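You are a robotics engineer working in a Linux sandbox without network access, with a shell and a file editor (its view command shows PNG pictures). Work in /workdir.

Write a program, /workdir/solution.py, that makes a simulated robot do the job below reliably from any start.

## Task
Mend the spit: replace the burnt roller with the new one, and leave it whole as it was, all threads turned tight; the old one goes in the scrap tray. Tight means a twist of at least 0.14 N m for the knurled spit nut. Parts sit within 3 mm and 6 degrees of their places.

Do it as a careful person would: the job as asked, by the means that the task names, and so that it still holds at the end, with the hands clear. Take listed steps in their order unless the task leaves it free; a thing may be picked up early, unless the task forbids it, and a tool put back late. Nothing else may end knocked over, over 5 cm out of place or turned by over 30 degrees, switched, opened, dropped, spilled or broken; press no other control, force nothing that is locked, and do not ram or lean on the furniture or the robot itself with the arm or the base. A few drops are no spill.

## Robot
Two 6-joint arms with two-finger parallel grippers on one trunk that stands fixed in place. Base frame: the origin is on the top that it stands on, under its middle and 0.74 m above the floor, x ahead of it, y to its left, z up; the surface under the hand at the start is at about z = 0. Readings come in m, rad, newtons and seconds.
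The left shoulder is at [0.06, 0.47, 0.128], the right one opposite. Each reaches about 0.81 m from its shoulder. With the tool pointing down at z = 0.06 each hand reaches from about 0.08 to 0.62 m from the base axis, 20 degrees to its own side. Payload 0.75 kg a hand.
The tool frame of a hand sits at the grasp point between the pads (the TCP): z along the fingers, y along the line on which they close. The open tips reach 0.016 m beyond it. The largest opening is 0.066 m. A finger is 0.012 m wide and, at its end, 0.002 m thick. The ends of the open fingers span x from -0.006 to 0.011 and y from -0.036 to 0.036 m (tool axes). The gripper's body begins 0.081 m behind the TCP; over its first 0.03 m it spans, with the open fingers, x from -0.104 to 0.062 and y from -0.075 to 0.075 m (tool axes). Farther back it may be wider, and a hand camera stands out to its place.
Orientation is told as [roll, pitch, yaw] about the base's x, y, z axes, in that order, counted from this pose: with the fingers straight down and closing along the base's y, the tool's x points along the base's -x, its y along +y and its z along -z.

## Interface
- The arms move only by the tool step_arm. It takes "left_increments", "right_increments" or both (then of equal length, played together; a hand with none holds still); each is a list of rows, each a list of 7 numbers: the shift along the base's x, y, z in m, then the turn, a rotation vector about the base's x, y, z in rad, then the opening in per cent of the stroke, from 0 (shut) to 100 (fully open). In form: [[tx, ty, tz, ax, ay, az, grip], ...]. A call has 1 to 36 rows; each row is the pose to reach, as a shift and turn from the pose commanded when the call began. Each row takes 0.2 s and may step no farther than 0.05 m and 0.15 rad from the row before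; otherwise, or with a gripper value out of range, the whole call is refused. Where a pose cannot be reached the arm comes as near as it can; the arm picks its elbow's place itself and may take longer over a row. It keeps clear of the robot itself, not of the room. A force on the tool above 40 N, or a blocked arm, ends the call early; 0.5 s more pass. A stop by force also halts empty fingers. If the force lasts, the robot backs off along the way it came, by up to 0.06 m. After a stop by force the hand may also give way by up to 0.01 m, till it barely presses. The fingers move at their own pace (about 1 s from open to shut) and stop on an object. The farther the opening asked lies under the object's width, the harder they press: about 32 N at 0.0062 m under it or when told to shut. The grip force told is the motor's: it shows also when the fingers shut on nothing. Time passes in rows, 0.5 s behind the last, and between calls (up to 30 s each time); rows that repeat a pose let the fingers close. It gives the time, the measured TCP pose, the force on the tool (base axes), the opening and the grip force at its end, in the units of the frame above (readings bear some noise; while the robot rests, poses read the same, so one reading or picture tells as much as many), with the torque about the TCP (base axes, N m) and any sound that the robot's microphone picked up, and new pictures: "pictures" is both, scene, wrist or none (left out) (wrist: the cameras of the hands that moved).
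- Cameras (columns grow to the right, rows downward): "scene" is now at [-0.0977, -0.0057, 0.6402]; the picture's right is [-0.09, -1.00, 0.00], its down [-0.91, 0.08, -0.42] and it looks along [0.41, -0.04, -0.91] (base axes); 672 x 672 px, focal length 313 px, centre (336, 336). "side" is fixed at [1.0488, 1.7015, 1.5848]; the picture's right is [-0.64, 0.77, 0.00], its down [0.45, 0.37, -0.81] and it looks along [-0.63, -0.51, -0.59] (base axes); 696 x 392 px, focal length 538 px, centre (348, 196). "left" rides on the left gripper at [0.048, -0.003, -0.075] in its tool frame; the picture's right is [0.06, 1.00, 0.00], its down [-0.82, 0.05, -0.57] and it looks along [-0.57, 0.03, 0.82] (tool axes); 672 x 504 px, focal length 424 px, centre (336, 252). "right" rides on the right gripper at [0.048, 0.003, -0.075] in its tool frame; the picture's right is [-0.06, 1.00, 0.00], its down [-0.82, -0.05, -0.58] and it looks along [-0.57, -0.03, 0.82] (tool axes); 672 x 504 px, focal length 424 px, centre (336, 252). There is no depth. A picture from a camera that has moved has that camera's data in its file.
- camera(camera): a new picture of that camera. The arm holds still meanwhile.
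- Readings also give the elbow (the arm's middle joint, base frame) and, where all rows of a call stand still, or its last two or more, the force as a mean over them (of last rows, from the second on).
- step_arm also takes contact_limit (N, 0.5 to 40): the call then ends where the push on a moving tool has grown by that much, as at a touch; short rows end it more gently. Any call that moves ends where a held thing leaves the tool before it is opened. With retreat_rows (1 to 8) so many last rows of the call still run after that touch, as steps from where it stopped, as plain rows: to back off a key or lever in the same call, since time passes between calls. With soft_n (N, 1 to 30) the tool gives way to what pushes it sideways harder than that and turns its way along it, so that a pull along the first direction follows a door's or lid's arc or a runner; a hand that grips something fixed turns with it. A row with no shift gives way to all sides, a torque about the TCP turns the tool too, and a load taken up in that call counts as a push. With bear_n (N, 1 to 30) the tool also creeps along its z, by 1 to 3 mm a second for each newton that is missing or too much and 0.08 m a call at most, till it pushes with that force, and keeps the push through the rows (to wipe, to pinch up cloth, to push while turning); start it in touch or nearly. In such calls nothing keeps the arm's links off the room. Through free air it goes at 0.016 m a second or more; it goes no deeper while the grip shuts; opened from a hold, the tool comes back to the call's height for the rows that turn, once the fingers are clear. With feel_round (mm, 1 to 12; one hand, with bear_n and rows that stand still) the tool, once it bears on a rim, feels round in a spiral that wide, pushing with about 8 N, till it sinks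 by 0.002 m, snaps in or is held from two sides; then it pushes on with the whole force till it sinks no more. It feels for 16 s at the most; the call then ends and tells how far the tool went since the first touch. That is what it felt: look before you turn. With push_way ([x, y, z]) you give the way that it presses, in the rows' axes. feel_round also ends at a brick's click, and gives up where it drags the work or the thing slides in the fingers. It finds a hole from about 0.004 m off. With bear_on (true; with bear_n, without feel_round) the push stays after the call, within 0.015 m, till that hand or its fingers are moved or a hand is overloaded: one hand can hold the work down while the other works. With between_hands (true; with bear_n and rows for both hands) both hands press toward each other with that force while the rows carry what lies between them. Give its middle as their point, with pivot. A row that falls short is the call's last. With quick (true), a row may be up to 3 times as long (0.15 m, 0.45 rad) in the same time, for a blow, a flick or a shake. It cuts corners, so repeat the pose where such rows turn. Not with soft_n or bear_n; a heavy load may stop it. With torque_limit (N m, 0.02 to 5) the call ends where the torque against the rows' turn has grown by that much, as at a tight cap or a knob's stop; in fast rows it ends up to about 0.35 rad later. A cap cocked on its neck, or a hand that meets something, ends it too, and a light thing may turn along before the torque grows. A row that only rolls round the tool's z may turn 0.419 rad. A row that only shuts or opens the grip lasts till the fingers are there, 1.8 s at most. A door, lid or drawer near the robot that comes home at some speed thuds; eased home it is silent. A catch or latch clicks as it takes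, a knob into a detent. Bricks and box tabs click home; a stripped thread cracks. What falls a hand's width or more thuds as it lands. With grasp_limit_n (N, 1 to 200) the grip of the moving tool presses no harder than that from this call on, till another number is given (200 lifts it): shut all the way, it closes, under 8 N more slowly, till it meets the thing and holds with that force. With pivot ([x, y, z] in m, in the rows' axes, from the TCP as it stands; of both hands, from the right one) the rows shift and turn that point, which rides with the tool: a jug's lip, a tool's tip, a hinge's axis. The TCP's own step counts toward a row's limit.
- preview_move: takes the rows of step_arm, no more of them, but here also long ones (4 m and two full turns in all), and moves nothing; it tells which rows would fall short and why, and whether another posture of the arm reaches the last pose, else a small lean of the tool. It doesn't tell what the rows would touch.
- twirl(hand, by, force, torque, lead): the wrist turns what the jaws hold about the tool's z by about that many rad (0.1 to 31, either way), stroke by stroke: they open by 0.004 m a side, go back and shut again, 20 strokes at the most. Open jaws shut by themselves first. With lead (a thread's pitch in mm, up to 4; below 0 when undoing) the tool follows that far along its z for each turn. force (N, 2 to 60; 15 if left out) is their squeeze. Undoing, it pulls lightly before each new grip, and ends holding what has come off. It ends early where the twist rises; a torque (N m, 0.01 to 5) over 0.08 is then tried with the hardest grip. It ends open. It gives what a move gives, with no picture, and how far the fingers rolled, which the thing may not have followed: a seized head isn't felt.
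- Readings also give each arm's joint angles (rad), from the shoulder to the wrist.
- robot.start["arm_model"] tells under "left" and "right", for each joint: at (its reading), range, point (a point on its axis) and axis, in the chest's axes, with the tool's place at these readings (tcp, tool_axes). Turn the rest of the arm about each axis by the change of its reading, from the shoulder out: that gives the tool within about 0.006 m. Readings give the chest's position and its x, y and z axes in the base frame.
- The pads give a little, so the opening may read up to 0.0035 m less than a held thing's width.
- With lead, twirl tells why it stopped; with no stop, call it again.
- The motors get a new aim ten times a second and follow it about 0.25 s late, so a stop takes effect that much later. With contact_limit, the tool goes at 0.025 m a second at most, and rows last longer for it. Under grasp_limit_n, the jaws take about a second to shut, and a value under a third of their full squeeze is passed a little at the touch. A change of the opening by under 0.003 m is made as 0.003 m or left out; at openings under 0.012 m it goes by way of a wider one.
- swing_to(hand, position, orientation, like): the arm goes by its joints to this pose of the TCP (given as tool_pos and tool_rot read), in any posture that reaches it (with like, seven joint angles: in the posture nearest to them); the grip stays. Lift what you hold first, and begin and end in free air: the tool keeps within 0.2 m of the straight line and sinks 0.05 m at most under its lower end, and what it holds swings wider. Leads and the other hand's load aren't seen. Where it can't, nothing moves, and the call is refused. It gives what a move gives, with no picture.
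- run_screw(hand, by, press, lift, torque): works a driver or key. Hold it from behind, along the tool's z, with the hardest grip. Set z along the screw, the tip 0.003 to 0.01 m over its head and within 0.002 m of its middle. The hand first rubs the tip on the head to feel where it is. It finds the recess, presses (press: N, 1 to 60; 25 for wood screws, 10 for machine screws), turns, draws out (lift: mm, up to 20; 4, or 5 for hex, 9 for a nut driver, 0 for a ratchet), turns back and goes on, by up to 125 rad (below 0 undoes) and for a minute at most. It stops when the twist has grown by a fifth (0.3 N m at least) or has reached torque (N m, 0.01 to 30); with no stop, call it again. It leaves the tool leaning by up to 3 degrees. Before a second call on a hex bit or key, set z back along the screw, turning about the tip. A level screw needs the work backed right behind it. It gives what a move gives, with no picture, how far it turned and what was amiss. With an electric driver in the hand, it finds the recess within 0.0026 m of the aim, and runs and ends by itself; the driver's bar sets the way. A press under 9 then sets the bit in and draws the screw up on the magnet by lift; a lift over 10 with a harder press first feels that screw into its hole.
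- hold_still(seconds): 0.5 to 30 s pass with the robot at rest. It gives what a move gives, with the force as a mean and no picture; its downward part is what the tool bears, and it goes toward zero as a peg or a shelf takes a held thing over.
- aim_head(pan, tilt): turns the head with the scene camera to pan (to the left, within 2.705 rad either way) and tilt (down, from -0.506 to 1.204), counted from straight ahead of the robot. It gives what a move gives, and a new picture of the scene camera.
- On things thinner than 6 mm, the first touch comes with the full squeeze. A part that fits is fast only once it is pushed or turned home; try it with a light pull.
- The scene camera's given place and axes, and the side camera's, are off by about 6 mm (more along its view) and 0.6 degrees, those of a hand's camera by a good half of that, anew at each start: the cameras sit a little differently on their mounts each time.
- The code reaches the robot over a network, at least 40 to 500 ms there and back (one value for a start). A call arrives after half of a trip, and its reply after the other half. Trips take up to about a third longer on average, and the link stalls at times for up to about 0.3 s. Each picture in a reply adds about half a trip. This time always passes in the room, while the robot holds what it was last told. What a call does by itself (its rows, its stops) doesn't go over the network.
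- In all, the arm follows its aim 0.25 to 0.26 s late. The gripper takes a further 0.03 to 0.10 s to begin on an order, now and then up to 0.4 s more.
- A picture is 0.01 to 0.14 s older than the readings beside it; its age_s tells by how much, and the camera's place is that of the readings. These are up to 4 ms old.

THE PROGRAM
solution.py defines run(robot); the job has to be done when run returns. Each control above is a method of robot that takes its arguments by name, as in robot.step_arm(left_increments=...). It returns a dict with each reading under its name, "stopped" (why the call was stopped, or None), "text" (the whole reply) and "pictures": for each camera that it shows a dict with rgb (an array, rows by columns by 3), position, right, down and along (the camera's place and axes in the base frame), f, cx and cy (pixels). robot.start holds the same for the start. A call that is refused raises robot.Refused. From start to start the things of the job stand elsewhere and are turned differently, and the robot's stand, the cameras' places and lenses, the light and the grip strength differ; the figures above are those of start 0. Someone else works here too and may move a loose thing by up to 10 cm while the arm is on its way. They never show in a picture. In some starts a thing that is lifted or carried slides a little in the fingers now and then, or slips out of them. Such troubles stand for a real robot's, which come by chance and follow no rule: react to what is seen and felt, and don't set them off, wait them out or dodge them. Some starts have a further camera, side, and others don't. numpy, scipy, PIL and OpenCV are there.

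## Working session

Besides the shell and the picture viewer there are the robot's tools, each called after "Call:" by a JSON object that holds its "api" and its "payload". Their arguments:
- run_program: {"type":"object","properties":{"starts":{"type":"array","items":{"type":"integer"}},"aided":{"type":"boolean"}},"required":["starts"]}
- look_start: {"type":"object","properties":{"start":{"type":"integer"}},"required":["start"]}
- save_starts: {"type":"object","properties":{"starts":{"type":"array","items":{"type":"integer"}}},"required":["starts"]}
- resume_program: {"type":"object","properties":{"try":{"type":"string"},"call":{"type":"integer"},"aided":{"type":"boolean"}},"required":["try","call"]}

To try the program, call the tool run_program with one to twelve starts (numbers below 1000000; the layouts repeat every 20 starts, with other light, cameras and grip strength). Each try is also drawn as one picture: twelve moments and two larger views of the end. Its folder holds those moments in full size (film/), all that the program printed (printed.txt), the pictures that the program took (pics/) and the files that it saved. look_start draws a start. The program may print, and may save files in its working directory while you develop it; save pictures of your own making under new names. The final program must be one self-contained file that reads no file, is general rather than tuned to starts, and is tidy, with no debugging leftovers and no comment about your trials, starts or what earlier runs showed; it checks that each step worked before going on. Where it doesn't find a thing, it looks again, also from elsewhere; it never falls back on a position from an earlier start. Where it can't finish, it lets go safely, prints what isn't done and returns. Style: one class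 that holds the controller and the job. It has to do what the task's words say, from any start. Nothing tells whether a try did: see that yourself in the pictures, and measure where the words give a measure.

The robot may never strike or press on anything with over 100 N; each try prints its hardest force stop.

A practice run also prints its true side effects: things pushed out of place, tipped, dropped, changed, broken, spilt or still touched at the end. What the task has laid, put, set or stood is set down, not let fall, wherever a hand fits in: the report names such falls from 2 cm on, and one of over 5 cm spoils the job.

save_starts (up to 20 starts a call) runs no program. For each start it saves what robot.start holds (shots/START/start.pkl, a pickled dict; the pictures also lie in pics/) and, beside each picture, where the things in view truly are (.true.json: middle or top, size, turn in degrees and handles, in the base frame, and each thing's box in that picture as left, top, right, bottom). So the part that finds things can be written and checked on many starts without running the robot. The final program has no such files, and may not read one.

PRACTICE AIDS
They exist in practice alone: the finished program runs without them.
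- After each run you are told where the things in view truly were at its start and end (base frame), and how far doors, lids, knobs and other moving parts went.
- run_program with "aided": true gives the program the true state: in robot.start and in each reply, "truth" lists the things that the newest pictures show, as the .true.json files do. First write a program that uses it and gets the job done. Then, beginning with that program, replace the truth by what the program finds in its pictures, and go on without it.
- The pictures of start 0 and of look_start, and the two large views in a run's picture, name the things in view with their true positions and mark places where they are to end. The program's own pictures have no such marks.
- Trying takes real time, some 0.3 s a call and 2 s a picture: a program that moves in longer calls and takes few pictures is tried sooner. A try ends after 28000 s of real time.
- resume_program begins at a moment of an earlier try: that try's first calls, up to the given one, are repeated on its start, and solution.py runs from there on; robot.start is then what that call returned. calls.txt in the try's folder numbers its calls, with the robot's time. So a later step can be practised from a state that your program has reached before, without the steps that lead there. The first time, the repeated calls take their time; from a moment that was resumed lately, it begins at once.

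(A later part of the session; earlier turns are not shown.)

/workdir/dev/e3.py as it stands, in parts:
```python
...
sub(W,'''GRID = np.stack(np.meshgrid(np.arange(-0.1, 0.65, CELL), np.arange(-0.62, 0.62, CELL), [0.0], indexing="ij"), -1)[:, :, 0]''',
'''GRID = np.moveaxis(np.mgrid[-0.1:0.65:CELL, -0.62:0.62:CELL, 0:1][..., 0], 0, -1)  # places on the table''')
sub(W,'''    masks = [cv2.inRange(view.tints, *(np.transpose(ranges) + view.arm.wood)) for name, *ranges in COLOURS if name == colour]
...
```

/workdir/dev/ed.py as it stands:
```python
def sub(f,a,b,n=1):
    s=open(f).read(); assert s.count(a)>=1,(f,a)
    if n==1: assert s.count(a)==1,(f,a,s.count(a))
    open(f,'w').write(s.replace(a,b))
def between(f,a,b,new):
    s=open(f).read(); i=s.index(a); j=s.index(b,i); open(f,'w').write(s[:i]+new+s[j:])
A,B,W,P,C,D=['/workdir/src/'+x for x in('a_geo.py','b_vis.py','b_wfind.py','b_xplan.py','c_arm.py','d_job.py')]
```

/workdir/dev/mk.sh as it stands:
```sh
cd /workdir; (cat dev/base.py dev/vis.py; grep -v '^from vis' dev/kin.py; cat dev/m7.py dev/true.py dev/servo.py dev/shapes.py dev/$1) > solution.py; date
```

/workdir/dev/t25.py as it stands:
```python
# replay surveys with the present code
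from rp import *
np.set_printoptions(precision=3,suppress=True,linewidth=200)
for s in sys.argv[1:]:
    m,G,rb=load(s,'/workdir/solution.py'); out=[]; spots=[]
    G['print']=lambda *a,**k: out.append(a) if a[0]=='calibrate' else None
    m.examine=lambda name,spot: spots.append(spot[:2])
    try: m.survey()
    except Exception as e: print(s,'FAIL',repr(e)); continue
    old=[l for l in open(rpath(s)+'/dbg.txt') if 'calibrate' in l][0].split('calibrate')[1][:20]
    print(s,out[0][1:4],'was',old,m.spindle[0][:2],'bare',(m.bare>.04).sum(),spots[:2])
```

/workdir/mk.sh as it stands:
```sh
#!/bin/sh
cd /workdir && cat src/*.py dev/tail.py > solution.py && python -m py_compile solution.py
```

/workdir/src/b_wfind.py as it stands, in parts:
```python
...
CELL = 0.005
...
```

```bash
cd /workdir/dev && python - <<'EOF'
from ed import *
sub(W,"np.moveaxis(np.mgrid[-0.1:0.65:CELL, -0.62:0.62:CELL, 0:1][..., 0], 0, -1)","np.stack(np.mgrid[-0.1:0.65:CELL, -0.62:0.62:CELL, 0:1], -1)[:, :, 0]")
EOF
cd .. && ./mk.sh && cd dev && python t25.py 136
```

```text
136 (12, 12, [0.94, 0.99]) was  12 12 [0.94, 0.99]  [0.17 0.13] bare 9465 [array([0.3 , 0.31])]
```

Call:
{"api": "run_program", "payload": {"starts": [204,210,216,211,200,202,205,214,218,207]}}

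```text
start 204: the program ran to its end; ended at 722 s after 322 calls; force stops 0; side effects: none; picture: runs/026_start204/film.png
truly, at the start (base frame, m): spit stand middle [0.202, -0.003, 0.03], turned 0.0 degrees; spit spindle middle [0.202, -0.003, 0.121], turned 0.0 degrees; large roller middle [0.202, -0.003, 0.109], turned 0.0 degrees; new roller middle [0.224, 0.246, 0.026], turned 26.0 degrees; small roller middle [0.202, -0.003, 0.173], turned 0.0 degrees; end disc middle [0.202, -0.003, 0.193], turned 0.0 degrees; knurled spit nut middle [0.202, -0.003, 0.205], turned 0.0 degrees; spit end cap middle [0.202, -0.003, 0.225], turned 0.0 degrees; burnt roller middle [0.202, -0.003, 0.141], turned 0.0 degrees; cone spit scrap top [0.318, 0.177, 0.004], turned 45.0 degrees; scrap tray middle [0.318, 0.177, 0.018], turned 45.0 degrees; roller board middle [0.175, 0.24, 0.01], turned 69.0 degrees
truly, at the end (base frame, m): spit stand middle [0.202, -0.003, 0.03], turned 0.0 degrees; spit spindle middle [0.202, -0.003, 0.121], turned -3.0 degrees; large roller middle [0.202, -0.002, 0.109], turned -3.0 degrees; new roller middle [0.202, -0.003, 0.141], turned 11.0 degrees; small roller middle [0.202, -0.003, 0.173], turned -4.0 degrees; end disc middle [0.202, -0.002, 0.193], turned -19.0 degrees; knurled spit nut middle [0.202, -0.003, 0.205], turned 76.0 degrees; spit end cap middle [0.202, -0.003, 0.225], turned 5.0 degrees; burnt roller middle [0.319, 0.175, 0.02], turned 34.0 degrees; cone spit scrap top [0.318, 0.177, 0.004], turned 45.0 degrees; roller board middle [0.175, 0.24, 0.01], turned 69.0 degrees; scrap tray middle [0.318, 0.177, 0.018], turned 45.0 degrees
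[160] Setback: the new roller has left the fingers

start 210: the program ran to its end; ended at 673 s after 307 calls; force stops 0; side effects: none; picture: runs/026_start210/film.png
truly, at the start (base frame, m): spit stand middle [0.117, -0.088, 0.03], turned 54.0 degrees; spit spindle middle [0.117, -0.088, 0.121], turned 54.0 degrees; large roller middle [0.117, -0.088, 0.109], turned 54.0 degrees; new roller middle [0.117, 0.216, 0.023], turned 81.0 degrees; small roller middle [0.117, -0.088, 0.173], turned 54.0 degrees; end disc middle [0.117, -0.088, 0.193], turned 54.0 degrees; knurled spit nut middle [0.117, -0.088, 0.205], turned 54.0 degrees; spit end cap middle [0.117, -0.088, 0.225], turned 54.0 degrees; burnt roller middle [0.117, -0.088, 0.141], turned 54.0 degrees; cone spit scrap top [0.256, 0.113, 0.004], turned 46.0 degrees
truly, at the end (base frame, m): spit stand middle [0.117, -0.089, 0.03], turned 54.0 degrees; spit spindle middle [0.117, -0.088, 0.121], turned 52.0 degrees; large roller middle [0.117, -0.089, 0.109], turned 52.0 degrees; new roller middle [0.117, -0.089, 0.141], turned -3.0 degrees; small roller middle [0.117, -0.089, 0.173], turned 40.0 degrees; end disc middle [0.117, -0.089, 0.193], turned 69.0 degrees; knurled spit nut middle [0.117, -0.088, 0.205], turned 178.0 degrees; spit end cap middle [0.117, -0.088, 0.225], turned 39.0 degrees; burnt roller middle [0.258, 0.113, 0.02], turned 11.0 degrees; cone spit scrap top [0.256, 0.113, 0.004], turned 46.0 degrees
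[199] Setback: the fingers haven't got the disc
[202] Setback: the disc isn't as it was

start 216: the program ran to its end; ended at 583 s after 278 calls; force stops 0; side effects: none; picture: runs/026_start216/film.png
truly, at the start (base frame, m): spit stand middle [0.168, 0.129, 0.03], turned 82.0 degrees; spit spindle middle [0.168, 0.129, 0.121], turned 82.0 degrees; large roller middle [0.168, 0.129, 0.109], turned 82.0 degrees; new roller middle [0.301, 0.305, 0.023], turned 63.0 degrees; small roller middle [0.168, 0.129, 0.173], turned 82.0 degrees; end disc middle [0.168, 0.129, 0.193], turned 82.0 degrees; knurled spit nut middle [0.168, 0.129, 0.205], turned 82.0 degrees; spit end cap middle [0.168, 0.129, 0.225], turned 82.0 degrees; burnt roller middle [0.168, 0.129, 0.141], turned 82.0 degrees; cone spit scrap top [0.402, 0.255, 0.004], turned 51.0 degrees; roller board middle [0.256, 0.35, 0.01], turned 60.0 degrees; scrap tray middle [0.402, 0.255, 0.018], turned 51.0 degrees
truly, at the end (base frame, m): spit stand middle [0.168, 0.129, 0.03], turned 82.0 degrees; spit spindle middle [0.168, 0.129, 0.121], turned 79.0 degrees; large roller middle [0.168, 0.129, 0.109], turned 78.0 degrees; new roller middle [0.168, 0.129, 0.141], turned 27.0 degrees; small roller middle [0.168, 0.129, 0.173], turned 63.0 degrees; end disc middle [0.168, 0.129, 0.193], turned 121.0 degrees; knurled spit nut middle [0.168, 0.129, 0.205], turned -17.0 degrees; spit end cap middle [0.168, 0.129, 0.225], turned 88.0 degrees; burnt roller middle [0.401, 0.249, 0.02], turned 127.0 degrees; cone spit scrap top [0.402, 0.255, 0.004], turned 51.0 degrees; roller board middle [0.256, 0.35, 0.01], turned 60.0 degrees; scrap tray middle [0.402, 0.255, 0.018],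 turned 51.0 degrees

start 211: the program ran to its end; ended at 659 s after 308 calls; force stops 0; side effects: none; picture: runs/026_start211/film.png
truly, at the start (base frame, m): spit stand middle [0.193, -0.013, 0.03], turned 26.0 degrees; spit spindle middle [0.193, -0.013, 0.121], turned 26.0 degrees; large roller middle [0.193, -0.013, 0.109], turned 26.0 degrees; new roller middle [0.218, 0.324, 0.026], turned 137.0 degrees; small roller middle [0.193, -0.013, 0.173], turned 26.0 degrees; end disc middle [0.193, -0.013, 0.193], turned 26.0 degrees; knurled spit nut middle [0.193, -0.013, 0.205], turned 26.0 degrees; spit end cap middle [0.193, -0.013, 0.225], turned 26.0 degrees; burnt roller middle [0.193, -0.013, 0.141], turned 26.0 degrees; cone spit scrap top [0.336, 0.19, 0.004], turned 55.0 degrees; scrap tray middle [0.336, 0.19, 0.018], turned 55.0 degrees; roller board middle [0.196, 0.294, 0.01], turned 35.0 degrees
truly, at the end (base frame, m): spit stand middle [0.193, -0.013, 0.03], turned 26.0 degrees; spit spindle middle [0.193, -0.013, 0.121], turned 22.0 degrees; large roller middle [0.193, -0.013, 0.109], turned 21.0 degrees; new roller middle [0.193, -0.013, 0.141], turned 102.0 degrees; small roller middle [0.192, -0.013, 0.173], turned 38.0 degrees; end disc middle [0.192, -0.013, 0.193], turned 19.0 degrees; knurled spit nut middle [0.193, -0.013, 0.205], turned 158.0 degrees; spit end cap middle [0.193, -0.013, 0.225], turned -4.0 degrees; burnt roller middle [0.338, 0.185, 0.02], turned 72.0 degrees; cone spit scrap top [0.336, 0.19, 0.004], turned 55.0 degrees; roller board middle [0.196, 0.294, 0.01], turned 35.0 degrees; scrap tray middle [0.336, 0.19, 0.018], turned 55.0 degrees
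[123] Setback: the small roller isn't on the spit
[185] Setback: the disc has left the fingers

start 200: the program ran to its end; ended at 528 s after 229 calls; force stops 0; side effects: none; picture: runs/026_start200/film.png
truly, at the start (base frame, m): spit stand middle [0.141, -0.096, 0.03], turned 69.0 degrees; spit spindle middle [0.141, -0.096, 0.121], turned 69.0 degrees; large roller middle [0.141, -0.096, 0.109], turned 69.0 degrees; new roller middle [0.124, 0.163, 0.026], turned 50.0 degrees; small roller middle [0.141, -0.096, 0.173], turned 69.0 degrees; end disc middle [0.141, -0.096, 0.193], turned 69.0 degrees; knurled spit nut middle [0.141, -0.096, 0.205], turned 69.0 degrees; spit end cap middle [0.141, -0.096, 0.225], turned 69.0 degrees; burnt roller middle [0.141, -0.096, 0.141], turned 69.0 degrees; cone spit scrap top [0.27, 0.128, 0.004], turned 51.0 degrees
truly, at the end (base frame, m): spit stand middle [0.141, -0.096, 0.03], turned 69.0 degrees; spit spindle middle [0.141, -0.096, 0.121], turned 69.0 degrees; large roller middle [0.141, -0.097, 0.109], turned 70.0 degrees; new roller middle [0.141, -0.096, 0.141], turned 139.0 degrees; small roller middle [0.141, -0.096, 0.173], turned 43.0 degrees; end disc middle [0.13, -0.186, 0.004], turned 20.0 degrees; knurled spit nut middle [0.251, -0.207, 0.007], turned 99.0 degrees; spit end cap middle [0.297, -0.111, 0.012], turned 18.0 degrees; burnt roller middle [0.27, 0.131, 0.02], turned -17.0 degrees; cone spit scrap top [0.27, 0.128, 0.004], turned 51.0 degrees; scrap tray middle [0.27, 0.128, 0.018], turned 51.0 degrees; plate board middle [0.152, 0.074, -0.177], turned 45.0 degrees
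[219] Setback: the disc has left the fingers
[229] Setback: the disc is out of reach
[229] Setback: the disc is out of reach
[229] Setback: the disc is out of reach
[229] Setback: the disc is out of reach
[229] Setback: the disc is out of reach

start 202: the program ran to its end; ended at 639 s after 303 calls; force stops 0; side effects: none; picture: runs/026_start202/film.png
truly, at the start (base frame, m): spit stand middle [0.187, -0.041, 0.03], turned -37.0 degrees; spit spindle middle [0.187, -0.041, 0.121], turned -37.0 degrees; large roller middle [0.187, -0.041, 0.109], turned -37.0 degrees; new roller middle [0.466, -0.172, 0.022], turned -79.0 degrees; small roller middle [0.187, -0.041, 0.173], turned -37.0 degrees; end disc middle [0.187, -0.041, 0.193], turned -37.0 degrees; knurled spit nut middle [0.187, -0.041, 0.205], turned -37.0 degrees; spit end cap middle [0.187, -0.041, 0.225], turned -37.0 degrees; burnt roller middle [0.187, -0.041, 0.141], turned -37.0 degrees; cone spit scrap top [0.312, -0.313, 0.004], turned -35.0 degrees; scrap tray middle [0.312, -0.313, 0.018], turned -35.0 degrees; roller board middle [0.382, -0.17, 0.01], turned -45.0 degrees; cone spit leaflet middle [0.322, 0.143, 0.133], turned -43.0 degrees
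truly, at the end (base frame, m): spit stand middle [0.187, -0.041, 0.03], turned -37.0 degrees; spit spindle middle [0.187, -0.041, 0.121], turned -40.0 degrees; large roller middle [0.188, -0.041, 0.109], turned -41.0 degrees; new roller middle [0.187, -0.041, 0.141], turned 7.0 degrees; small roller middle [0.187, -0.041, 0.173], turned -40.0 degrees; end disc middle [0.187, -0.041, 0.193], turned -43.0 degrees; knurled spit nut middle [0.187, -0.041, 0.205], turned 118.0 degrees; spit end cap middle [0.187, -0.041, 0.225], turned -34.0 degrees; burnt roller middle [0.308, -0.309, 0.02], turned -80.0 degrees; cone spit scrap top [0.312, -0.313, 0.004], turned -35.0 degrees; scrap tray middle [0.312, -0.313, 0.018], turned -35.0 degrees; cone spit leaflet middle [0.322, 0.143, 0.133], turned -43.0 degrees
[29] Setback: the spit doesn't show as expected

start 205: the program ran to its end; ended at 618 s after 283 calls; force stops 0; side effects: none; picture: runs/026_start205/film.png
truly, at the start (base frame, m): spit stand middle [0.195, -0.008, 0.03], turned -3.0 degrees; spit spindle middle [0.195, -0.008, 0.121], turned -3.0 degrees; large roller middle [0.195, -0.008, 0.109], turned -3.0 degrees; new roller middle [0.15, 0.299, 0.026], turned -46.0 degrees; small roller middle [0.195, -0.008, 0.173], turned -3.0 degrees; end disc middle [0.195, -0.008, 0.193], turned -3.0 degrees; knurled spit nut middle [0.195, -0.008, 0.205], turned -3.0 degrees; spit end cap middle [0.195, -0.008, 0.225], turned -3.0 degrees; burnt roller middle [0.195, -0.008, 0.141], turned -3.0 degrees; cone spit scrap top [0.331, 0.234, 0.004], turned 45.0 degrees; scrap tray middle [0.331, 0.234, 0.018], turned 45.0 degrees; roller board middle [0.176, 0.261, 0.01], turned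 44.0 degrees
truly, at the end (base frame, m): spit stand middle [0.195, -0.008, 0.03], turned -3.0 degrees; spit spindle middle [0.195, -0.008, 0.121], turned -7.0 degrees; large roller middle [0.195, -0.008, 0.109], turned -8.0 degrees; new roller middle [0.195, -0.008, 0.141], turned -7.0 degrees; small roller middle [0.195, -0.008, 0.173], turned -7.0 degrees; end disc middle [0.195, -0.008, 0.193], turned -7.0 degrees; knurled spit nut middle [0.195, -0.008, 0.205], turned -135.0 degrees; spit end cap middle [0.195, -0.008, 0.225], turned 58.0 degrees; burnt roller middle [0.334, 0.231, 0.02], turned 29.0 degrees; cone spit scrap top [0.331, 0.234, 0.004], turned 45.0 degrees; scrap tray middle [0.331, 0.234, 0.018], turned 45.0 degrees; roller board middle [0.176, 0.261, 0.01], turned 44.0 degrees

start 214: the program ran to its end; ended at 588 s after 288 calls; force stops 0; side effects: none; picture: runs/026_start214/film.png
truly, at the start (base frame, m): spit stand middle [0.143, -0.1, 0.03], turned 77.0 degrees; spit spindle middle [0.143, -0.1, 0.121], turned 77.0 degrees; large roller middle [0.143, -0.1, 0.109], turned 77.0 degrees; new roller middle [0.077, 0.22, 0.023], turned 27.0 degrees; small roller middle [0.143, -0.1, 0.173], turned 77.0 degrees; end disc middle [0.143, -0.1, 0.193], turned 77.0 degrees; knurled spit nut middle [0.143, -0.1, 0.205], turned 77.0 degrees; spit end cap middle [0.143, -0.1, 0.225], turned 77.0 degrees; burnt roller middle [0.143, -0.1, 0.141], turned 77.0 degrees; cone spit scrap top [0.23, 0.087, 0.004], turned 50.0 degrees
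truly, at the end (base frame, m): spit stand middle [0.143, -0.1, 0.03], turned 77.0 degrees; spit spindle middle [0.143, -0.1, 0.121], turned 73.0 degrees; large roller middle [0.143, -0.1, 0.109], turned 73.0 degrees; new roller middle [0.143, -0.1, 0.141], turned -177.0 degrees; small roller middle [0.143, -0.1, 0.173], turned 33.0 degrees; end disc middle [0.143, -0.1, 0.193], turned 28.0 degrees; knurled spit nut middle [0.143, -0.1, 0.205], turned 75.0 degrees; spit end cap middle [0.143, -0.1, 0.225], turned 16.0 degrees; burnt roller middle [0.231, 0.088, 0.02], turned 76.0 degrees; cone spit scrap top [0.23, 0.087, 0.004], turned 50.0 degrees

start 218: the program ran to its end; ended at 628 s after 293 calls; force stops 0; side effects: none; picture: runs/026_start218/film.png
truly, at the start (base frame, m): spit stand middle [0.127, -0.126, 0.03], turned 52.0 degrees; spit spindle middle [0.127, -0.126, 0.121], turned 52.0 degrees; large roller middle [0.127, -0.126, 0.109], turned 52.0 degrees; new roller middle [0.085, 0.115, 0.026], turned 161.0 degrees; small roller middle [0.127, -0.126, 0.173], turned 52.0 degrees; end disc middle [0.127, -0.126, 0.193], turned 52.0 degrees; knurled spit nut middle [0.127, -0.126, 0.205], turned 52.0 degrees; spit end cap middle [0.127, -0.126, 0.225], turned 52.0 degrees; burnt roller middle [0.127, -0.126, 0.141], turned 52.0 degrees; cone spit scrap top [0.271, 0.122, 0.004], turned 63.0 degrees
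truly, at the end (base frame, m): spit stand middle [0.127, -0.126, 0.03], turned 52.0 degrees; spit spindle middle [0.128, -0.126, 0.121], turned 50.0 degrees; large roller middle [0.128, -0.126, 0.109], turned 50.0 degrees; new roller middle [0.128, -0.126, 0.141], turned -125.0 degrees; small roller middle [0.128, -0.126, 0.173], turned 6.0 degrees; end disc middle [0.128, -0.126, 0.193], turned -9.0 degrees; knurled spit nut middle [0.128, -0.126, 0.205], turned 106.0 degrees; spit end cap middle [0.128, -0.126, 0.225], turned 23.0 degrees; burnt roller middle [0.271, 0.123, 0.02], turned 20.0 degrees; cone spit scrap top [0.271, 0.122, 0.004], turned 63.0 degrees

start 207: the program ran to its end; ended at 609 s after 289 calls; force stops 0; side effects: none; picture: runs/026_start207/film.png
truly, at the start (base frame, m): spit stand middle [0.253, 0.089, 0.03], turned 5.0 degrees; spit spindle middle [0.253, 0.089, 0.121], turned 5.0 degrees; large roller middle [0.253, 0.089, 0.109], turned 5.0 degrees; new roller middle [0.263, 0.371, 0.024], turned -127.0 degrees; small roller middle [0.253, 0.089, 0.173], turned 5.0 degrees; end disc middle [0.253, 0.089, 0.193], turned 5.0 degrees; knurled spit nut middle [0.253, 0.089, 0.205], turned 5.0 degrees; spit end cap middle [0.253, 0.089, 0.225], turned 5.0 degrees; burnt roller middle [0.253, 0.089, 0.141], turned 5.0 degrees; cone spit scrap top [0.381, 0.257, 0.004], turned 28.0 degrees; scrap tray middle [0.381, 0.257, 0.018], turned 28.0 degrees; roller board middle [0.225, 0.327, 0.01], turned 42.0 degrees
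truly, at the end (base frame, m): spit stand middle [0.253, 0.089, 0.03], turned 5.0 degrees; spit spindle middle [0.253, 0.089, 0.121], turned 1.0 degrees; large roller middle [0.253, 0.089, 0.109], turned 0.0 degrees; new roller middle [0.252, 0.089, 0.141], turned 112.0 degrees; small roller middle [0.253, 0.089, 0.173], turned -8.0 degrees; end disc middle [0.253, 0.089, 0.193], turned 0.0 degrees; knurled spit nut middle [0.253, 0.089, 0.205], turned 95.0 degrees; spit end cap middle [0.253, 0.089, 0.225], turned 103.0 degrees; burnt roller middle [0.38, 0.251, 0.02], turned 36.0 degrees; cone spit scrap top [0.381, 0.257, 0.004], turned 28.0 degrees; roller board middle [0.225, 0.327, 0.01], turned 42.0 degrees; scrap tray middle [0.381, 0.257, 0.018], turned 28.0 degrees
[148] Setback: the new roller has left the fingers
```

```bash
cd /workdir; f(){ grep -v "miss\|anchor" runs/026_start$1/dbg.txt | sed 's/\s\+/ /g' | cut -c1-190; }; f 200 | grep -B12 -A14 "disc has left"; echo ======; f 211 | grep -B8 -A22 "isn't on the spit"; echo ======; f 202 | grep -B10 -A12 "doesn't show"
```

```text
[200 454] grasp small roller 0.0341
[202 460] held small roller 0.82 [ 4.69 -0.09 37.24] [-0.06 -0.09 5.51] [-0.07 -0.28 0.01]
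[202 460] spindle 0.89 1.0 [78, 42] [140.25 -94.27 226.44] [0.23 0.6 ]
[206 466] lowered 0.212 [-1.45 0.71 -2.34]
[207 467] lowered 0.197 [-1.72 0.57 -1.04]
[208 469] lowered 0.154 [-1.03 2.8 3.5 ]
[211 475] spindle 0.78 1.0 [69, 33] [139.23 -96.57 226.41] [-0.27 0.12]
[211 475] STEP transfer ('disc', 'spit')
[211 475] grip disc right 6.0 [ 1.26 -0.14 2.51 -0.11 0.69 0.82]
[212 478] part disc 0.92 1.0 [ 143.8 -245.36 1.84] [-0.23 -0.67 0.37] [-0. -0. 1.]
[217 486] grasp disc 0.033
[219 491] !! ['heard: thud', 'stopped in row 5 (right hand): the held thing left the tool; the commanded pose is now the measured one']
[219 491] Setback: the disc has left the fingers
[221 494] STEP locate ('disc',)
[225 507] cand [ 0.12 -0.19 0. ] [0.78 0.73 0.71 0.68] [0.95 0.95 0.9 0.94] [0.01 0.01 1. ] 21
[225 507] cand [-0.1 0.31 0. ] [0.52 0.52 0. 0. ] [0.61] [0.92 0.39 0.01] 4
[225 507] cand [-0.04 0.16 0. ] [0.6 0.43 0. 0. ] [0.7] [-0.25 0.26 0.93] 7
[225 507] cand [0.21 0.45 0. ] [ 0.59 -0. -0. 0. ] [] [ 0.93 -0.38 0. ] 1
[225 507] cand [0.01 0.07 0. ] [ 0.38 0.27 0. -0. ] [0.66 0.65] [-0.92 -0.39 -0.03] 7
[229 527] ways up {0: 143, 20: 3, 80: -25, 100: -23}
[229 527] part disc 0.95 1.0 [ 128.26 -185.35 3.1 ] [-0. -0.02 1. ]
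[229 527] STEP transfer ('disc', 'spit')
[229 527] Setback: the disc is out of reach
[229 527] STEP transfer ('disc', 'spit')
[229 527] Setback: the disc is out of reach
[229 527] STEP transfer ('disc', 'spit')
[229 527] Setback: the disc is out of reach
======
[115 258] park [ 0.27 -0.23 0. ] [0. 0. 1.] [0.84 0.13 2.19 0. 0.83 0.06]
[116 262] held disc 0.98 [ 3.01 0. 15.01] [ 0.5 0. -0.48] [-0.02 -1.1 -0. ]
[116 262] shows red 0.0 0.875
[119 266] set down [0.25 0.46 4.59]
[122 270] part disc 0.86 1.0 [ 270.45 -234.85 0.69] [ 0.2 -0.3 0.69] [-0. -0. 1.]
[122 270] STEP transfer ('small roller', None)
[122 270] grip small roller right 0.0 [1.27 0.4 1.14 0. 1.59 2.58]
[123 274] spindle 0.94 1.0 [60, 84] [197.01 -16.01 226.09] [ 0. -0.51]
[123 274] Setback: the small roller isn't on the spit
[123 274] STEP locate ('small roller',)
[124 276] spindle 0.93 1.0 [89, 54, 53] [197.92 -16.01 226.22] [ 0.26 -0.49]
[128 287] cand [0.41 0.49 0. ] [0.49 0.42 0. 0. ] [0.76] [0.25 0.24 0.94] 9
[128 287] cand [0.28 0.12 0. ] [0.25 0.25 0.23 0.22] [0.61] [-0.02 0.99 -0.14] 6
[128 287] cand [ 0.34 -0.27 0. ] [0.46 0. 0. 0. ] [] [ 0.35 -0.93 -0.09] 2
[128 287] cand [0.31 0.09 0. ] [ 0.29 0.24 0.2 -0. ] [] [-0.71 -0.7 -0.12] 1
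[128 287] cand [0.38 0.52 0. ] [0.39 0.15 0. 0. ] [] [ 0.01 -0.35 0.94] 1
[133 302] cand [ 0.36 -0.24 0. ] [0.75 0.74 0.58 0.44] [0.97 1. 0.87 0.83] [0. 0.01 1. ] 19
[133 302] cand [0.41 0.49 0. ] [0.49 0.42 0. 0. ] [0.76] [0.25 0.24 0.94] 9
[133 302] cand [0.38 0.52 0. ] [0.39 0.15 0. 0. ] [] [ 0.01 -0.35 0.94] 1
[133 302] cand [0.32 0.56 0. ] [0.49 0. 0. 0. ] [] [ 0.38 0.91 -0.13] -1
[133 302] cand [0.29 0.12 0. ] [0.25 0.25 0.22 0.21] [] [ 0.71 0.69 -0.1 ] 3
[138 321] ways up {0: 183, 20: -34, 100: -45, 180: -56}
[138 321] part small roller 0.89 1.0 [ 354.11 -258.58 0.18] [-0. 0. 1.]
[138 321] STEP transfer ('burnt roller', 'tray')
[138 321] grip burnt roller left 12.0 [-1.27 0.38 1.29 -0.06 1.27 0.31]
[140 330] spindle 0.97 1.0 [97, 58] [197.27 -15.26 225.64] [-0.12 -0.08]
[143 335] grasp burnt roller 0.0422
[145 342] held burnt roller 0.79 [ 7.34 -0.05 30.76] [-0.17 -0.05 0.18] [ 0.24 0.36 -0.01]
[145 342] shows red 1.0 0.75
[148 346] set down [ 1.18 -1.73 3.05]
[151 351] part burnt roller 0.94 1.0 [341.21 184.31 3.87] [ 0.03 0.04 -0.13] [-0. 0. 1.]
======
[22 63] part new roller 0.91 1.0 [ 462.19 -168.4 6.86] [ 0.3 -0.09 0.95]
[22 63] STEP pull_cap ()
[22 63] clamp left None -0.4659736359272678
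[22 63] clamp right (0.030132230343786093, array([ 0.9 , 0.25, 2.33, -1. , -1.25, 0.46])) 0.5732164068895489
[25 77] shows dark 0.0401611328125 1.0
[25 77] spindle 0.8 0.71 [66] [189.12 -37.54 225.84] [-0.34 0.21]
[27 81] grasp burnt roller 0.0428
[28 82] grip cap left 15.0 [-1.3 0.44 0.96 -0.07 1.5 0.26]
[29 86] shows dark 0.43017578125 1.0
[29 86] spindle 0.28 0.53 [-26, -31] [188.27 -48.09 226.12] [ 0.4 -2.05]
[29 86] Setback: the spit doesn't show as expected
[32 94] STEP locate_spit ()
[37 112] STEP pull_cap ()
[37 112] clamp left None -0.4590065257860498
[37 112] clamp right (0.011265776771570701, array([ 0.91, 0.25, 2.33, -1. , -1.25, 0.46])) 0.6382552072674538
[40 126] shows dark 0.0 1.0
[40 126] spindle 0.79 0.6 [59] [189.2 -37.74 226.05] [-0.35 0.16]
[42 129] grasp burnt roller 0.0426
[43 130] grip cap left 15.0 [-1.28 0.45 0.93 -0.14 1.53 0.54]
[44 135] shows dark 1.0 1.0
[44 135] spindle 0.75 0.45 [104, 28] [185.6 -39.68 226.21] [-0.38 0.06]
[50 142] grasp cap 0.0167
[51 144] !! ['heard: pop']
```

```bash
cd /workdir && f(){ grep -v "miss\|anchor" runs/026_start$1/dbg.txt | sed 's/\s\+/ /g' | cut -c1-190; }; f 204 | grep -B5 -A24 "has left"; echo =====;  f 211 | grep -B5 -A14 "has left"; echo ====; f 207 | grep -B4 -A10 "has left"
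```

```text
[154 363] STEP transfer ('new roller', 'spit')
[154 363] grip new roller left 9.0 [-0.95 -0.15 2.44 -0.02 0.7 0.12]
[155 365] part new roller 0.93 1.0 [215.7 248.9 8.61] [ 1.08 -0.96 0.42] [-0.01 0. 1. ]
[159 372] grasp new roller 0.0418
[160 375] !! ['stopped in row 5 (left hand): the held thing left the tool; the commanded pose is now the measured one']
[160 375] Setback: the new roller has left the fingers
[163 380] STEP locate ('new roller',)
[167 395] cand [0.21 0.26 0. ] [0.63 0.55 0.46 0.23] [1. 0.94 0.96 1. ] [0.01 0. 1. ] 30
[171 413] ways up {0: 225, 20: -35, 100: -66, 180: -87}
[171 413] part new roller 0.92 1.0 [216.71 251.96 8.23] [0. 0. 1.]
[171 413] STEP transfer ('new roller', 'spit')
[171 413] grip new roller left 9.0 [-0.93 -0.15 2.44 -0.03 0.7 0.13]
[172 417] part new roller 0.94 1.0 [216.65 250.46 8.66] [-0.06 -1.51 0.43] [-0.01 0. 1. ]
[175 423] grasp new roller 0.042
[177 429] held new roller 0.76 [ 8.55 -0.08 35.4 ] [ 1.53 -0.08 5.73] [ 0.16 1.25 -0.01]
[177 429] spindle 0.94 0.85 [67] [198.83 0.24 226.21] [-0.28 0.51]
[183 437] lowered 0.212 [ 1.38 -0.45 -3.61]
[184 438] lowered 0.197 [-0.04 -0.82 -1.98]
[185 441] lowered 0.122 [ 0.75 -0.56 1.71]
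[188 447] spindle 0.88 1.0 [82, 52] [200.39 -0.94 225.94] [ 0.27 -0.09]
[188 447] STEP transfer ('small roller', 'spit')
[188 447] grip small roller right 9.0 [ 1.21 -0.1 2.42 0.03 0.66 -0.13]
[190 454] part small roller 0.94 1.0 [ 155.43 -208.79 -0.32] [ 0.1 -0.07 -0.16] [ 0. -0. 1.]
[193 460] grasp small roller 0.0348
[195 466] held small roller 0.82 [ 5.61 -0.01 31.92] [-0.59 -0.01 -0.29] [-0.18 0.08 0.01]
[195 466] spindle 0.76 0.91 [55, 27] [200.58 -0.14 226.08] [ 0.62 -0.2 ]
[201 474] lowered 0.212 [0.72 1.03 0.05]
[202 475] lowered 0.197 [ 0.27 0.53 -0.85]
[203 477] lowered 0.154 [0.5 0.9 3.06]
[206 483] spindle 0.76 0.87 [60, 26] [200.61 0.57 226.16] [0.45 0.19]
=====
[180 406] STEP transfer ('disc', 'spit')
[180 406] grip disc right 0.0 [ 0.84 0.12 2.18 -0. 0.84 0.06]
[181 410] part disc 0.84 1.0 [ 270.39 -235. 0.99] [-0.06 -0.16 0.29] [-0. -0. 1.]
[184 415] grasp disc 0.0317
[185 418] !! ['stopped in row 5 (right hand): the held thing left the tool; the commanded pose is now the measured one']
[185 418] Setback: the disc has left the fingers
[188 422] STEP locate ('disc',)
[192 436] cand [ 0.27 -0.23 0. ] [0.8 0.7 0.67 0.65] [0.98 0.93 0.98 0.86] [ 0. -0.01 1. ] 22
[192 436] cand [ 0.19 -0.07 0. ] [0.56 0.36 0.3 0. ] [] [-0.38 0.92 -0. ] -1
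[192 436] cand [0.12 0.01 0. ] [ 0.61 0.3 -0. 0. ] [] [ 0.92 0.39 -0.02] 3
[192 436] cand [0.21 0.06 0. ] [0.61 0. 0. 0. ] [0.64] [-0.25 0.25 0.94] 4
[192 436] cand [ 0.25 -0.05 0. ] [0.54 0.27 0. 0. ] [] [-0.41 0.91 0.06] 4
[196 455] ways up {0: 159, 20: 21, 80: -22, 100: -45}
[196 455] part disc 0.94 1.0 [ 269.12 -232.7 0.25] [ 0.01 -0.01 1. ]
[196 455] STEP transfer ('disc', 'spit')
[196 455] grip disc right 0.0 [0.84 0.12 2.18 0.01 0.83 0.05]
[197 460] part disc 0.88 1.0 [ 269.17 -232.86 0.87] [ 0.05 -0.16 0.62] [-0. -0.01 1. ]
[200 465] grasp disc 0.0317
[202 470] held disc 0.97 [ 3.08 -0.07 18.59] [-0.51 -0.07 0.76] [0.82 0.25 0. ]
[202 470] spindle 0.86 0.89 [81, 43] [197.43 -14.74 226.54] [0.23 0.02]
====
[143 310] grip new roller left 0.0 [-0.14 -0.01 2.35 -0.36 1.09 -0.71]
[144 312] part new roller 0.82 1.0 [261.86 367.02 10.44] [ 0.49 1.94 -0.31] [0.3 0.27 0.92]
[147 317] grasp new roller 0.0423
[148 319] !! ['stopped in row 5 (left hand): the held thing left the tool; the commanded pose is now the measured one']
[148 319] Setback: the new roller has left the fingers
[151 323] STEP locate ('new roller',)
[155 340] cand [0.26 0.38 0. ] [0.75 0.71 0.63 0.25] [0.95 0.96 1. 0.87] [0.27 0.26 0.93] 28
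[155 340] cand [ 0.2 -0.4 0. ] [0.5 0. 0. 0. ] [0.7] [ 0.99 -0. -0.1 ] 8
[159 358] ways up {0: -56, 20: 225, 100: -63, 180: -73}
[159 358] part new roller 0.92 1.0 [262.19 369.69 9.84] [0.27 0.24 0.93]
[159 358] STEP transfer ('new roller', 'spit')
[159 358] grip new roller left 0.0 [-0.15 -0.02 2.35 -0.33 1.08 -0.74]
[160 363] part new roller 0.8 1.0 [262.42 369.25 9.59] [ 0.23 -0.44 -0.24] [0.28 0.26 0.93]
[163 368] grasp new roller 0.042
[165 374] held new roller 0.78 [ 2.24 -0.09 29.78] [-0.16 -0.09 -0.31] [ 0.4 0.21 -0. ]
```

```bash
cd /workdir && ls && wc -l src/* && cat src/b_xplan.py
```

```text
__pycache__
dev
final.py
mk.sh
pics
runs
shots
solution.py
src
src_bak_023
start0
v
  128 src/a_geo.py
  255 src/b_vis.py
  243 src/b_wfind.py
  133 src/b_xplan.py
  165 src/c_arm.py
  589 src/d_job.py
 1513 total


# ---------------------------------------------------------------- planning

HAND = np.array([[(-0.008, -0.037, -0.015), (0.012, 0.037, 0.016)],  # boxes round fingers and body, in tool axes
                 [(-0.03, -0.065, -0.081), (0.02, 0.065, -0.015)],
                 [(-0.104, -0.075, -0.2), (0.068, 0.075, -0.07)]])
TRAVEL_HEIGHT = 0.31
LEANS = np.radians([0, 3, 6, 9, 12, 15, 18, 22])  # of the tool against a part's axis, for work at the spit
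TURNING_LEANS = np.radians([-12, 27, -22, 33, -30, 40, -35, 47, -40, 52, -45, 57])  # that can stand a part up
ANY_LEANS = np.concatenate([LEANS, TURNING_LEANS, np.radians(np.outer(np.arange(65, 160, 7), [-1, 1]).ravel())])


def room(arm, q, balls):
    """How near the hand, its load and the forearm come to any of the balls (middle and radius)."""
    place, axes = forward(arm, q)
    local = (balls[:, :3] - place) @ axes
    gaps = [norm(local - np.clip(local, *box)) for box in HAND]
    if arm.held:
        part = PARTS[arm.held.name]
        gaps.append(norm(local - arm.held.origin - arm.held.axes[:, 2] * part.height / 2) - part.radius - 0.002)
    from_wrist = balls[:, :3] - place + arm.hand * axes[:, 2]
    back = -(about_z(q[0]) @ about_y(q[1] + q[2]))[:, 2]
    gaps.append(norm(from_wrist - np.clip(from_wrist @ back, 0, arm.fore)[:, None] * back) - 0.04)
    body_low = place[2] + (HAND[2] * axes[2]).min(0).sum()
    return min((np.min(gaps, 0) - balls[:, 3]).min(), body_low)


def tip_drop(axes):
    """How far the fingertips reach below the middle of the pads."""
    return 0.007 * abs(axes[2, 2]) + 0.006 * abs(axes[2, 0])


def hold_on(name, lean):
    """Where a part sits in tool axes when the tool leans against the part's own axis."""
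    part, tool = PARTS[name], attitude(0, lean)
    height = part.tips + tip_drop(tool)
    return Record(name=name, origin=PAD - (height if abs(lean) < 2 else part.height - height) * tool[2], axes=tool.T)


def best_pose(arm, hold, origin, axes, away, balls, margin=0.0):
    """The roomiest way to have the hand at a part: joint angles there and away from there, or None."""
    options = []
    for yaw in np.arange(24) * np.pi / 12:
        tool = axes @ about_z(yaw) @ hold.axes.T
        place = origin - tool @ hold.origin
        at, off = inverse(arm, place, tool), inverse(arm, place + away(tool), tool)
        if abs(tool[2, 1]) < 0.4 and within_reach(arm, at, margin) and within_reach(arm, off, margin):
            gap = min(room(arm, at, balls), room(arm, off, balls))
            cost = -40 * min(gap, 0.025) + 0.1 * at[5] ** 2 + at[3] ** 2 + max(0.0, 1 - off[2]) + 10 * tool[2, 1] ** 2
            if gap > 0.002 and place[2] + (HAND[0] * tool[2]).min(0).sum() > -0.006:
                options.append(Record(arm=arm, hold=hold, tool=tool, at=at, off=off, cost=cost))
    return min(options, key=lambda option: option.cost, default=None)


def raised(arm, q):
    """Joint angles with an untwisted forearm that have the tool at travelling height, about above where q has it."""
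    place, axes = forward(arm, q)
    if q[4] < 0:
        high = inverse(arm, flat(place) + TRAVEL_HEIGHT * UP, axes, q)
        return np.array([*high[:3], 0, min(high[4], -0.35), 0])
    if place[2] > TRAVEL_HEIGHT - 0.04:
        return q
    out = np.clip(norm(flat(place - arm.shoulder)), 0.22, 0.46) * about_z(q[0])[:, 0]
    return inverse(arm, flat(arm.shoulder) + out + TRAVEL_HEIGHT * UP, attitude(q[0] - q[5]), q)


def sweep(arm, q, goal):
    """Joint path from q to goal on which the tool's height changes evenly."""
    (here, _), (there, _) = forward(arm, q), forward(arm, goal)
    change = np.abs(goal - q)
    count = int(max(norm(there - here) / 0.035, change[:5].max() / 0.11, (change[5] + change[0]) / 0.33)) + 1
    path = []
    for share in np.arange(1, count + 1) / count:
        angles = q + share * (goal - q)
        place, axes = forward(arm, angles)
        low = here[2] + share * (there[2] - here[2]) - place[2]
        dips = low > 0.002 and min(q[4], goal[4]) > 0.4
        path.append(inverse(arm, place + low * UP, axes, angles) if dips else angles)
    return path


def straight(arm, q, place, axes, step):
    """Joint path on which the tool goes in a line from the angles q to a pose."""
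    here, here_axes = forward(arm, q)
    change = turn_of(axes @ here_axes.T)
    count = int(max(norm(place - here) / step, norm(change) / 0.1)) + 1
    path = [q]
    for share in np.arange(1, count + 1) / count:
        path.append(inverse(arm, here + share * (place - here), turn(share * change) @ here_axes, path[-1]))
    return path[1:]


def overviews(arm, centre, height, balls=None):
    """Four different postures from which the hand's camera sees a place, and what stands there, past the fingers.

    They lie above everything or, where the obstacles are given, close to the place.
    """
    chance, free, pool, scale = np.random.default_rng(0), past_hand(arm), [], 1.0 if balls is None else 0.4
    marks = centre + np.concatenate([ring(0.085 * scale, 0.01, 12), np.linspace(0, height, 8)[:, None] * UP])
    for _ in range(1500):
        eye = centre + scale * chance.uniform([-0.3, -0.35, 0.36], [0.35, 0.35, 0.46])
        sight = unit(centre + 0.4 * height * UP - eye)
        roll, slant = chance.uniform([-0.9, 0.3], [0.9, 0.55])
        axes = turn(sight * roll) @ attitude(bearing(sight), np.arccos(-sight[2]) - slant)
        place = eye - axes @ arm.eye
        q = inverse(arm, place, axes)
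        if -0.95 < sight[2] < -0.65 and within_reach(arm, q) and min(q[4] - 0.6, q[1] + 0.5, q[2] - 0.8) > 0:
            clear = place[2] > 0.315 and eye[0] > 0.08 if balls is None else room(arm, q, balls) > 0.03
            view = Record(**vars(view_from(arm, place, axes)), free=free)
            pool += [q] * int(clear and is_free(view, project(view, marks)).mean() > 0.8)
    chosen = [arm.q]
    for _ in range(min(4, len(pool))):
        chosen.append(max(pool, key=lambda q: norm((q - chosen) * [1.5, 1, 1, 1, 1, 0.35]).min()))
    return sorted(chosen[1:], key=lambda q: arm.side * q[5])


def vantage(arm, q, marks, balls):
    """Joint angles near q, with the wrist alone turned, from which most marks show past the hand."""
    free, gap = cv2.erode(past_hand(arm, arm.held), np.ones((17, 17))), min(room(arm, q, balls), 0.03)

    def worth(angles):
        view = Record(**vars(view_from(arm, *forward(arm, angles))), free=free)
        return is_free(view, project(view, marks)).mean() - 0.5 * norm(angles - q)

    steps = np.linspace(-0.3, 0.3, 9)
    options = sorted((q + [0, 0, 0, twist, pitch, 0] for twist in steps for pitch in steps), key=worth, reverse=True)
    safe = (angles for angles in options if within_reach(arm, angles) and room(arm, angles, balls) > gap - 0.004)
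    return next(safe, q)


def rim_marks(rims, origin, axes):
    return np.concatenate([ring(radius, z, 8) for radius, z in rims]) @ axes.T + origin
```

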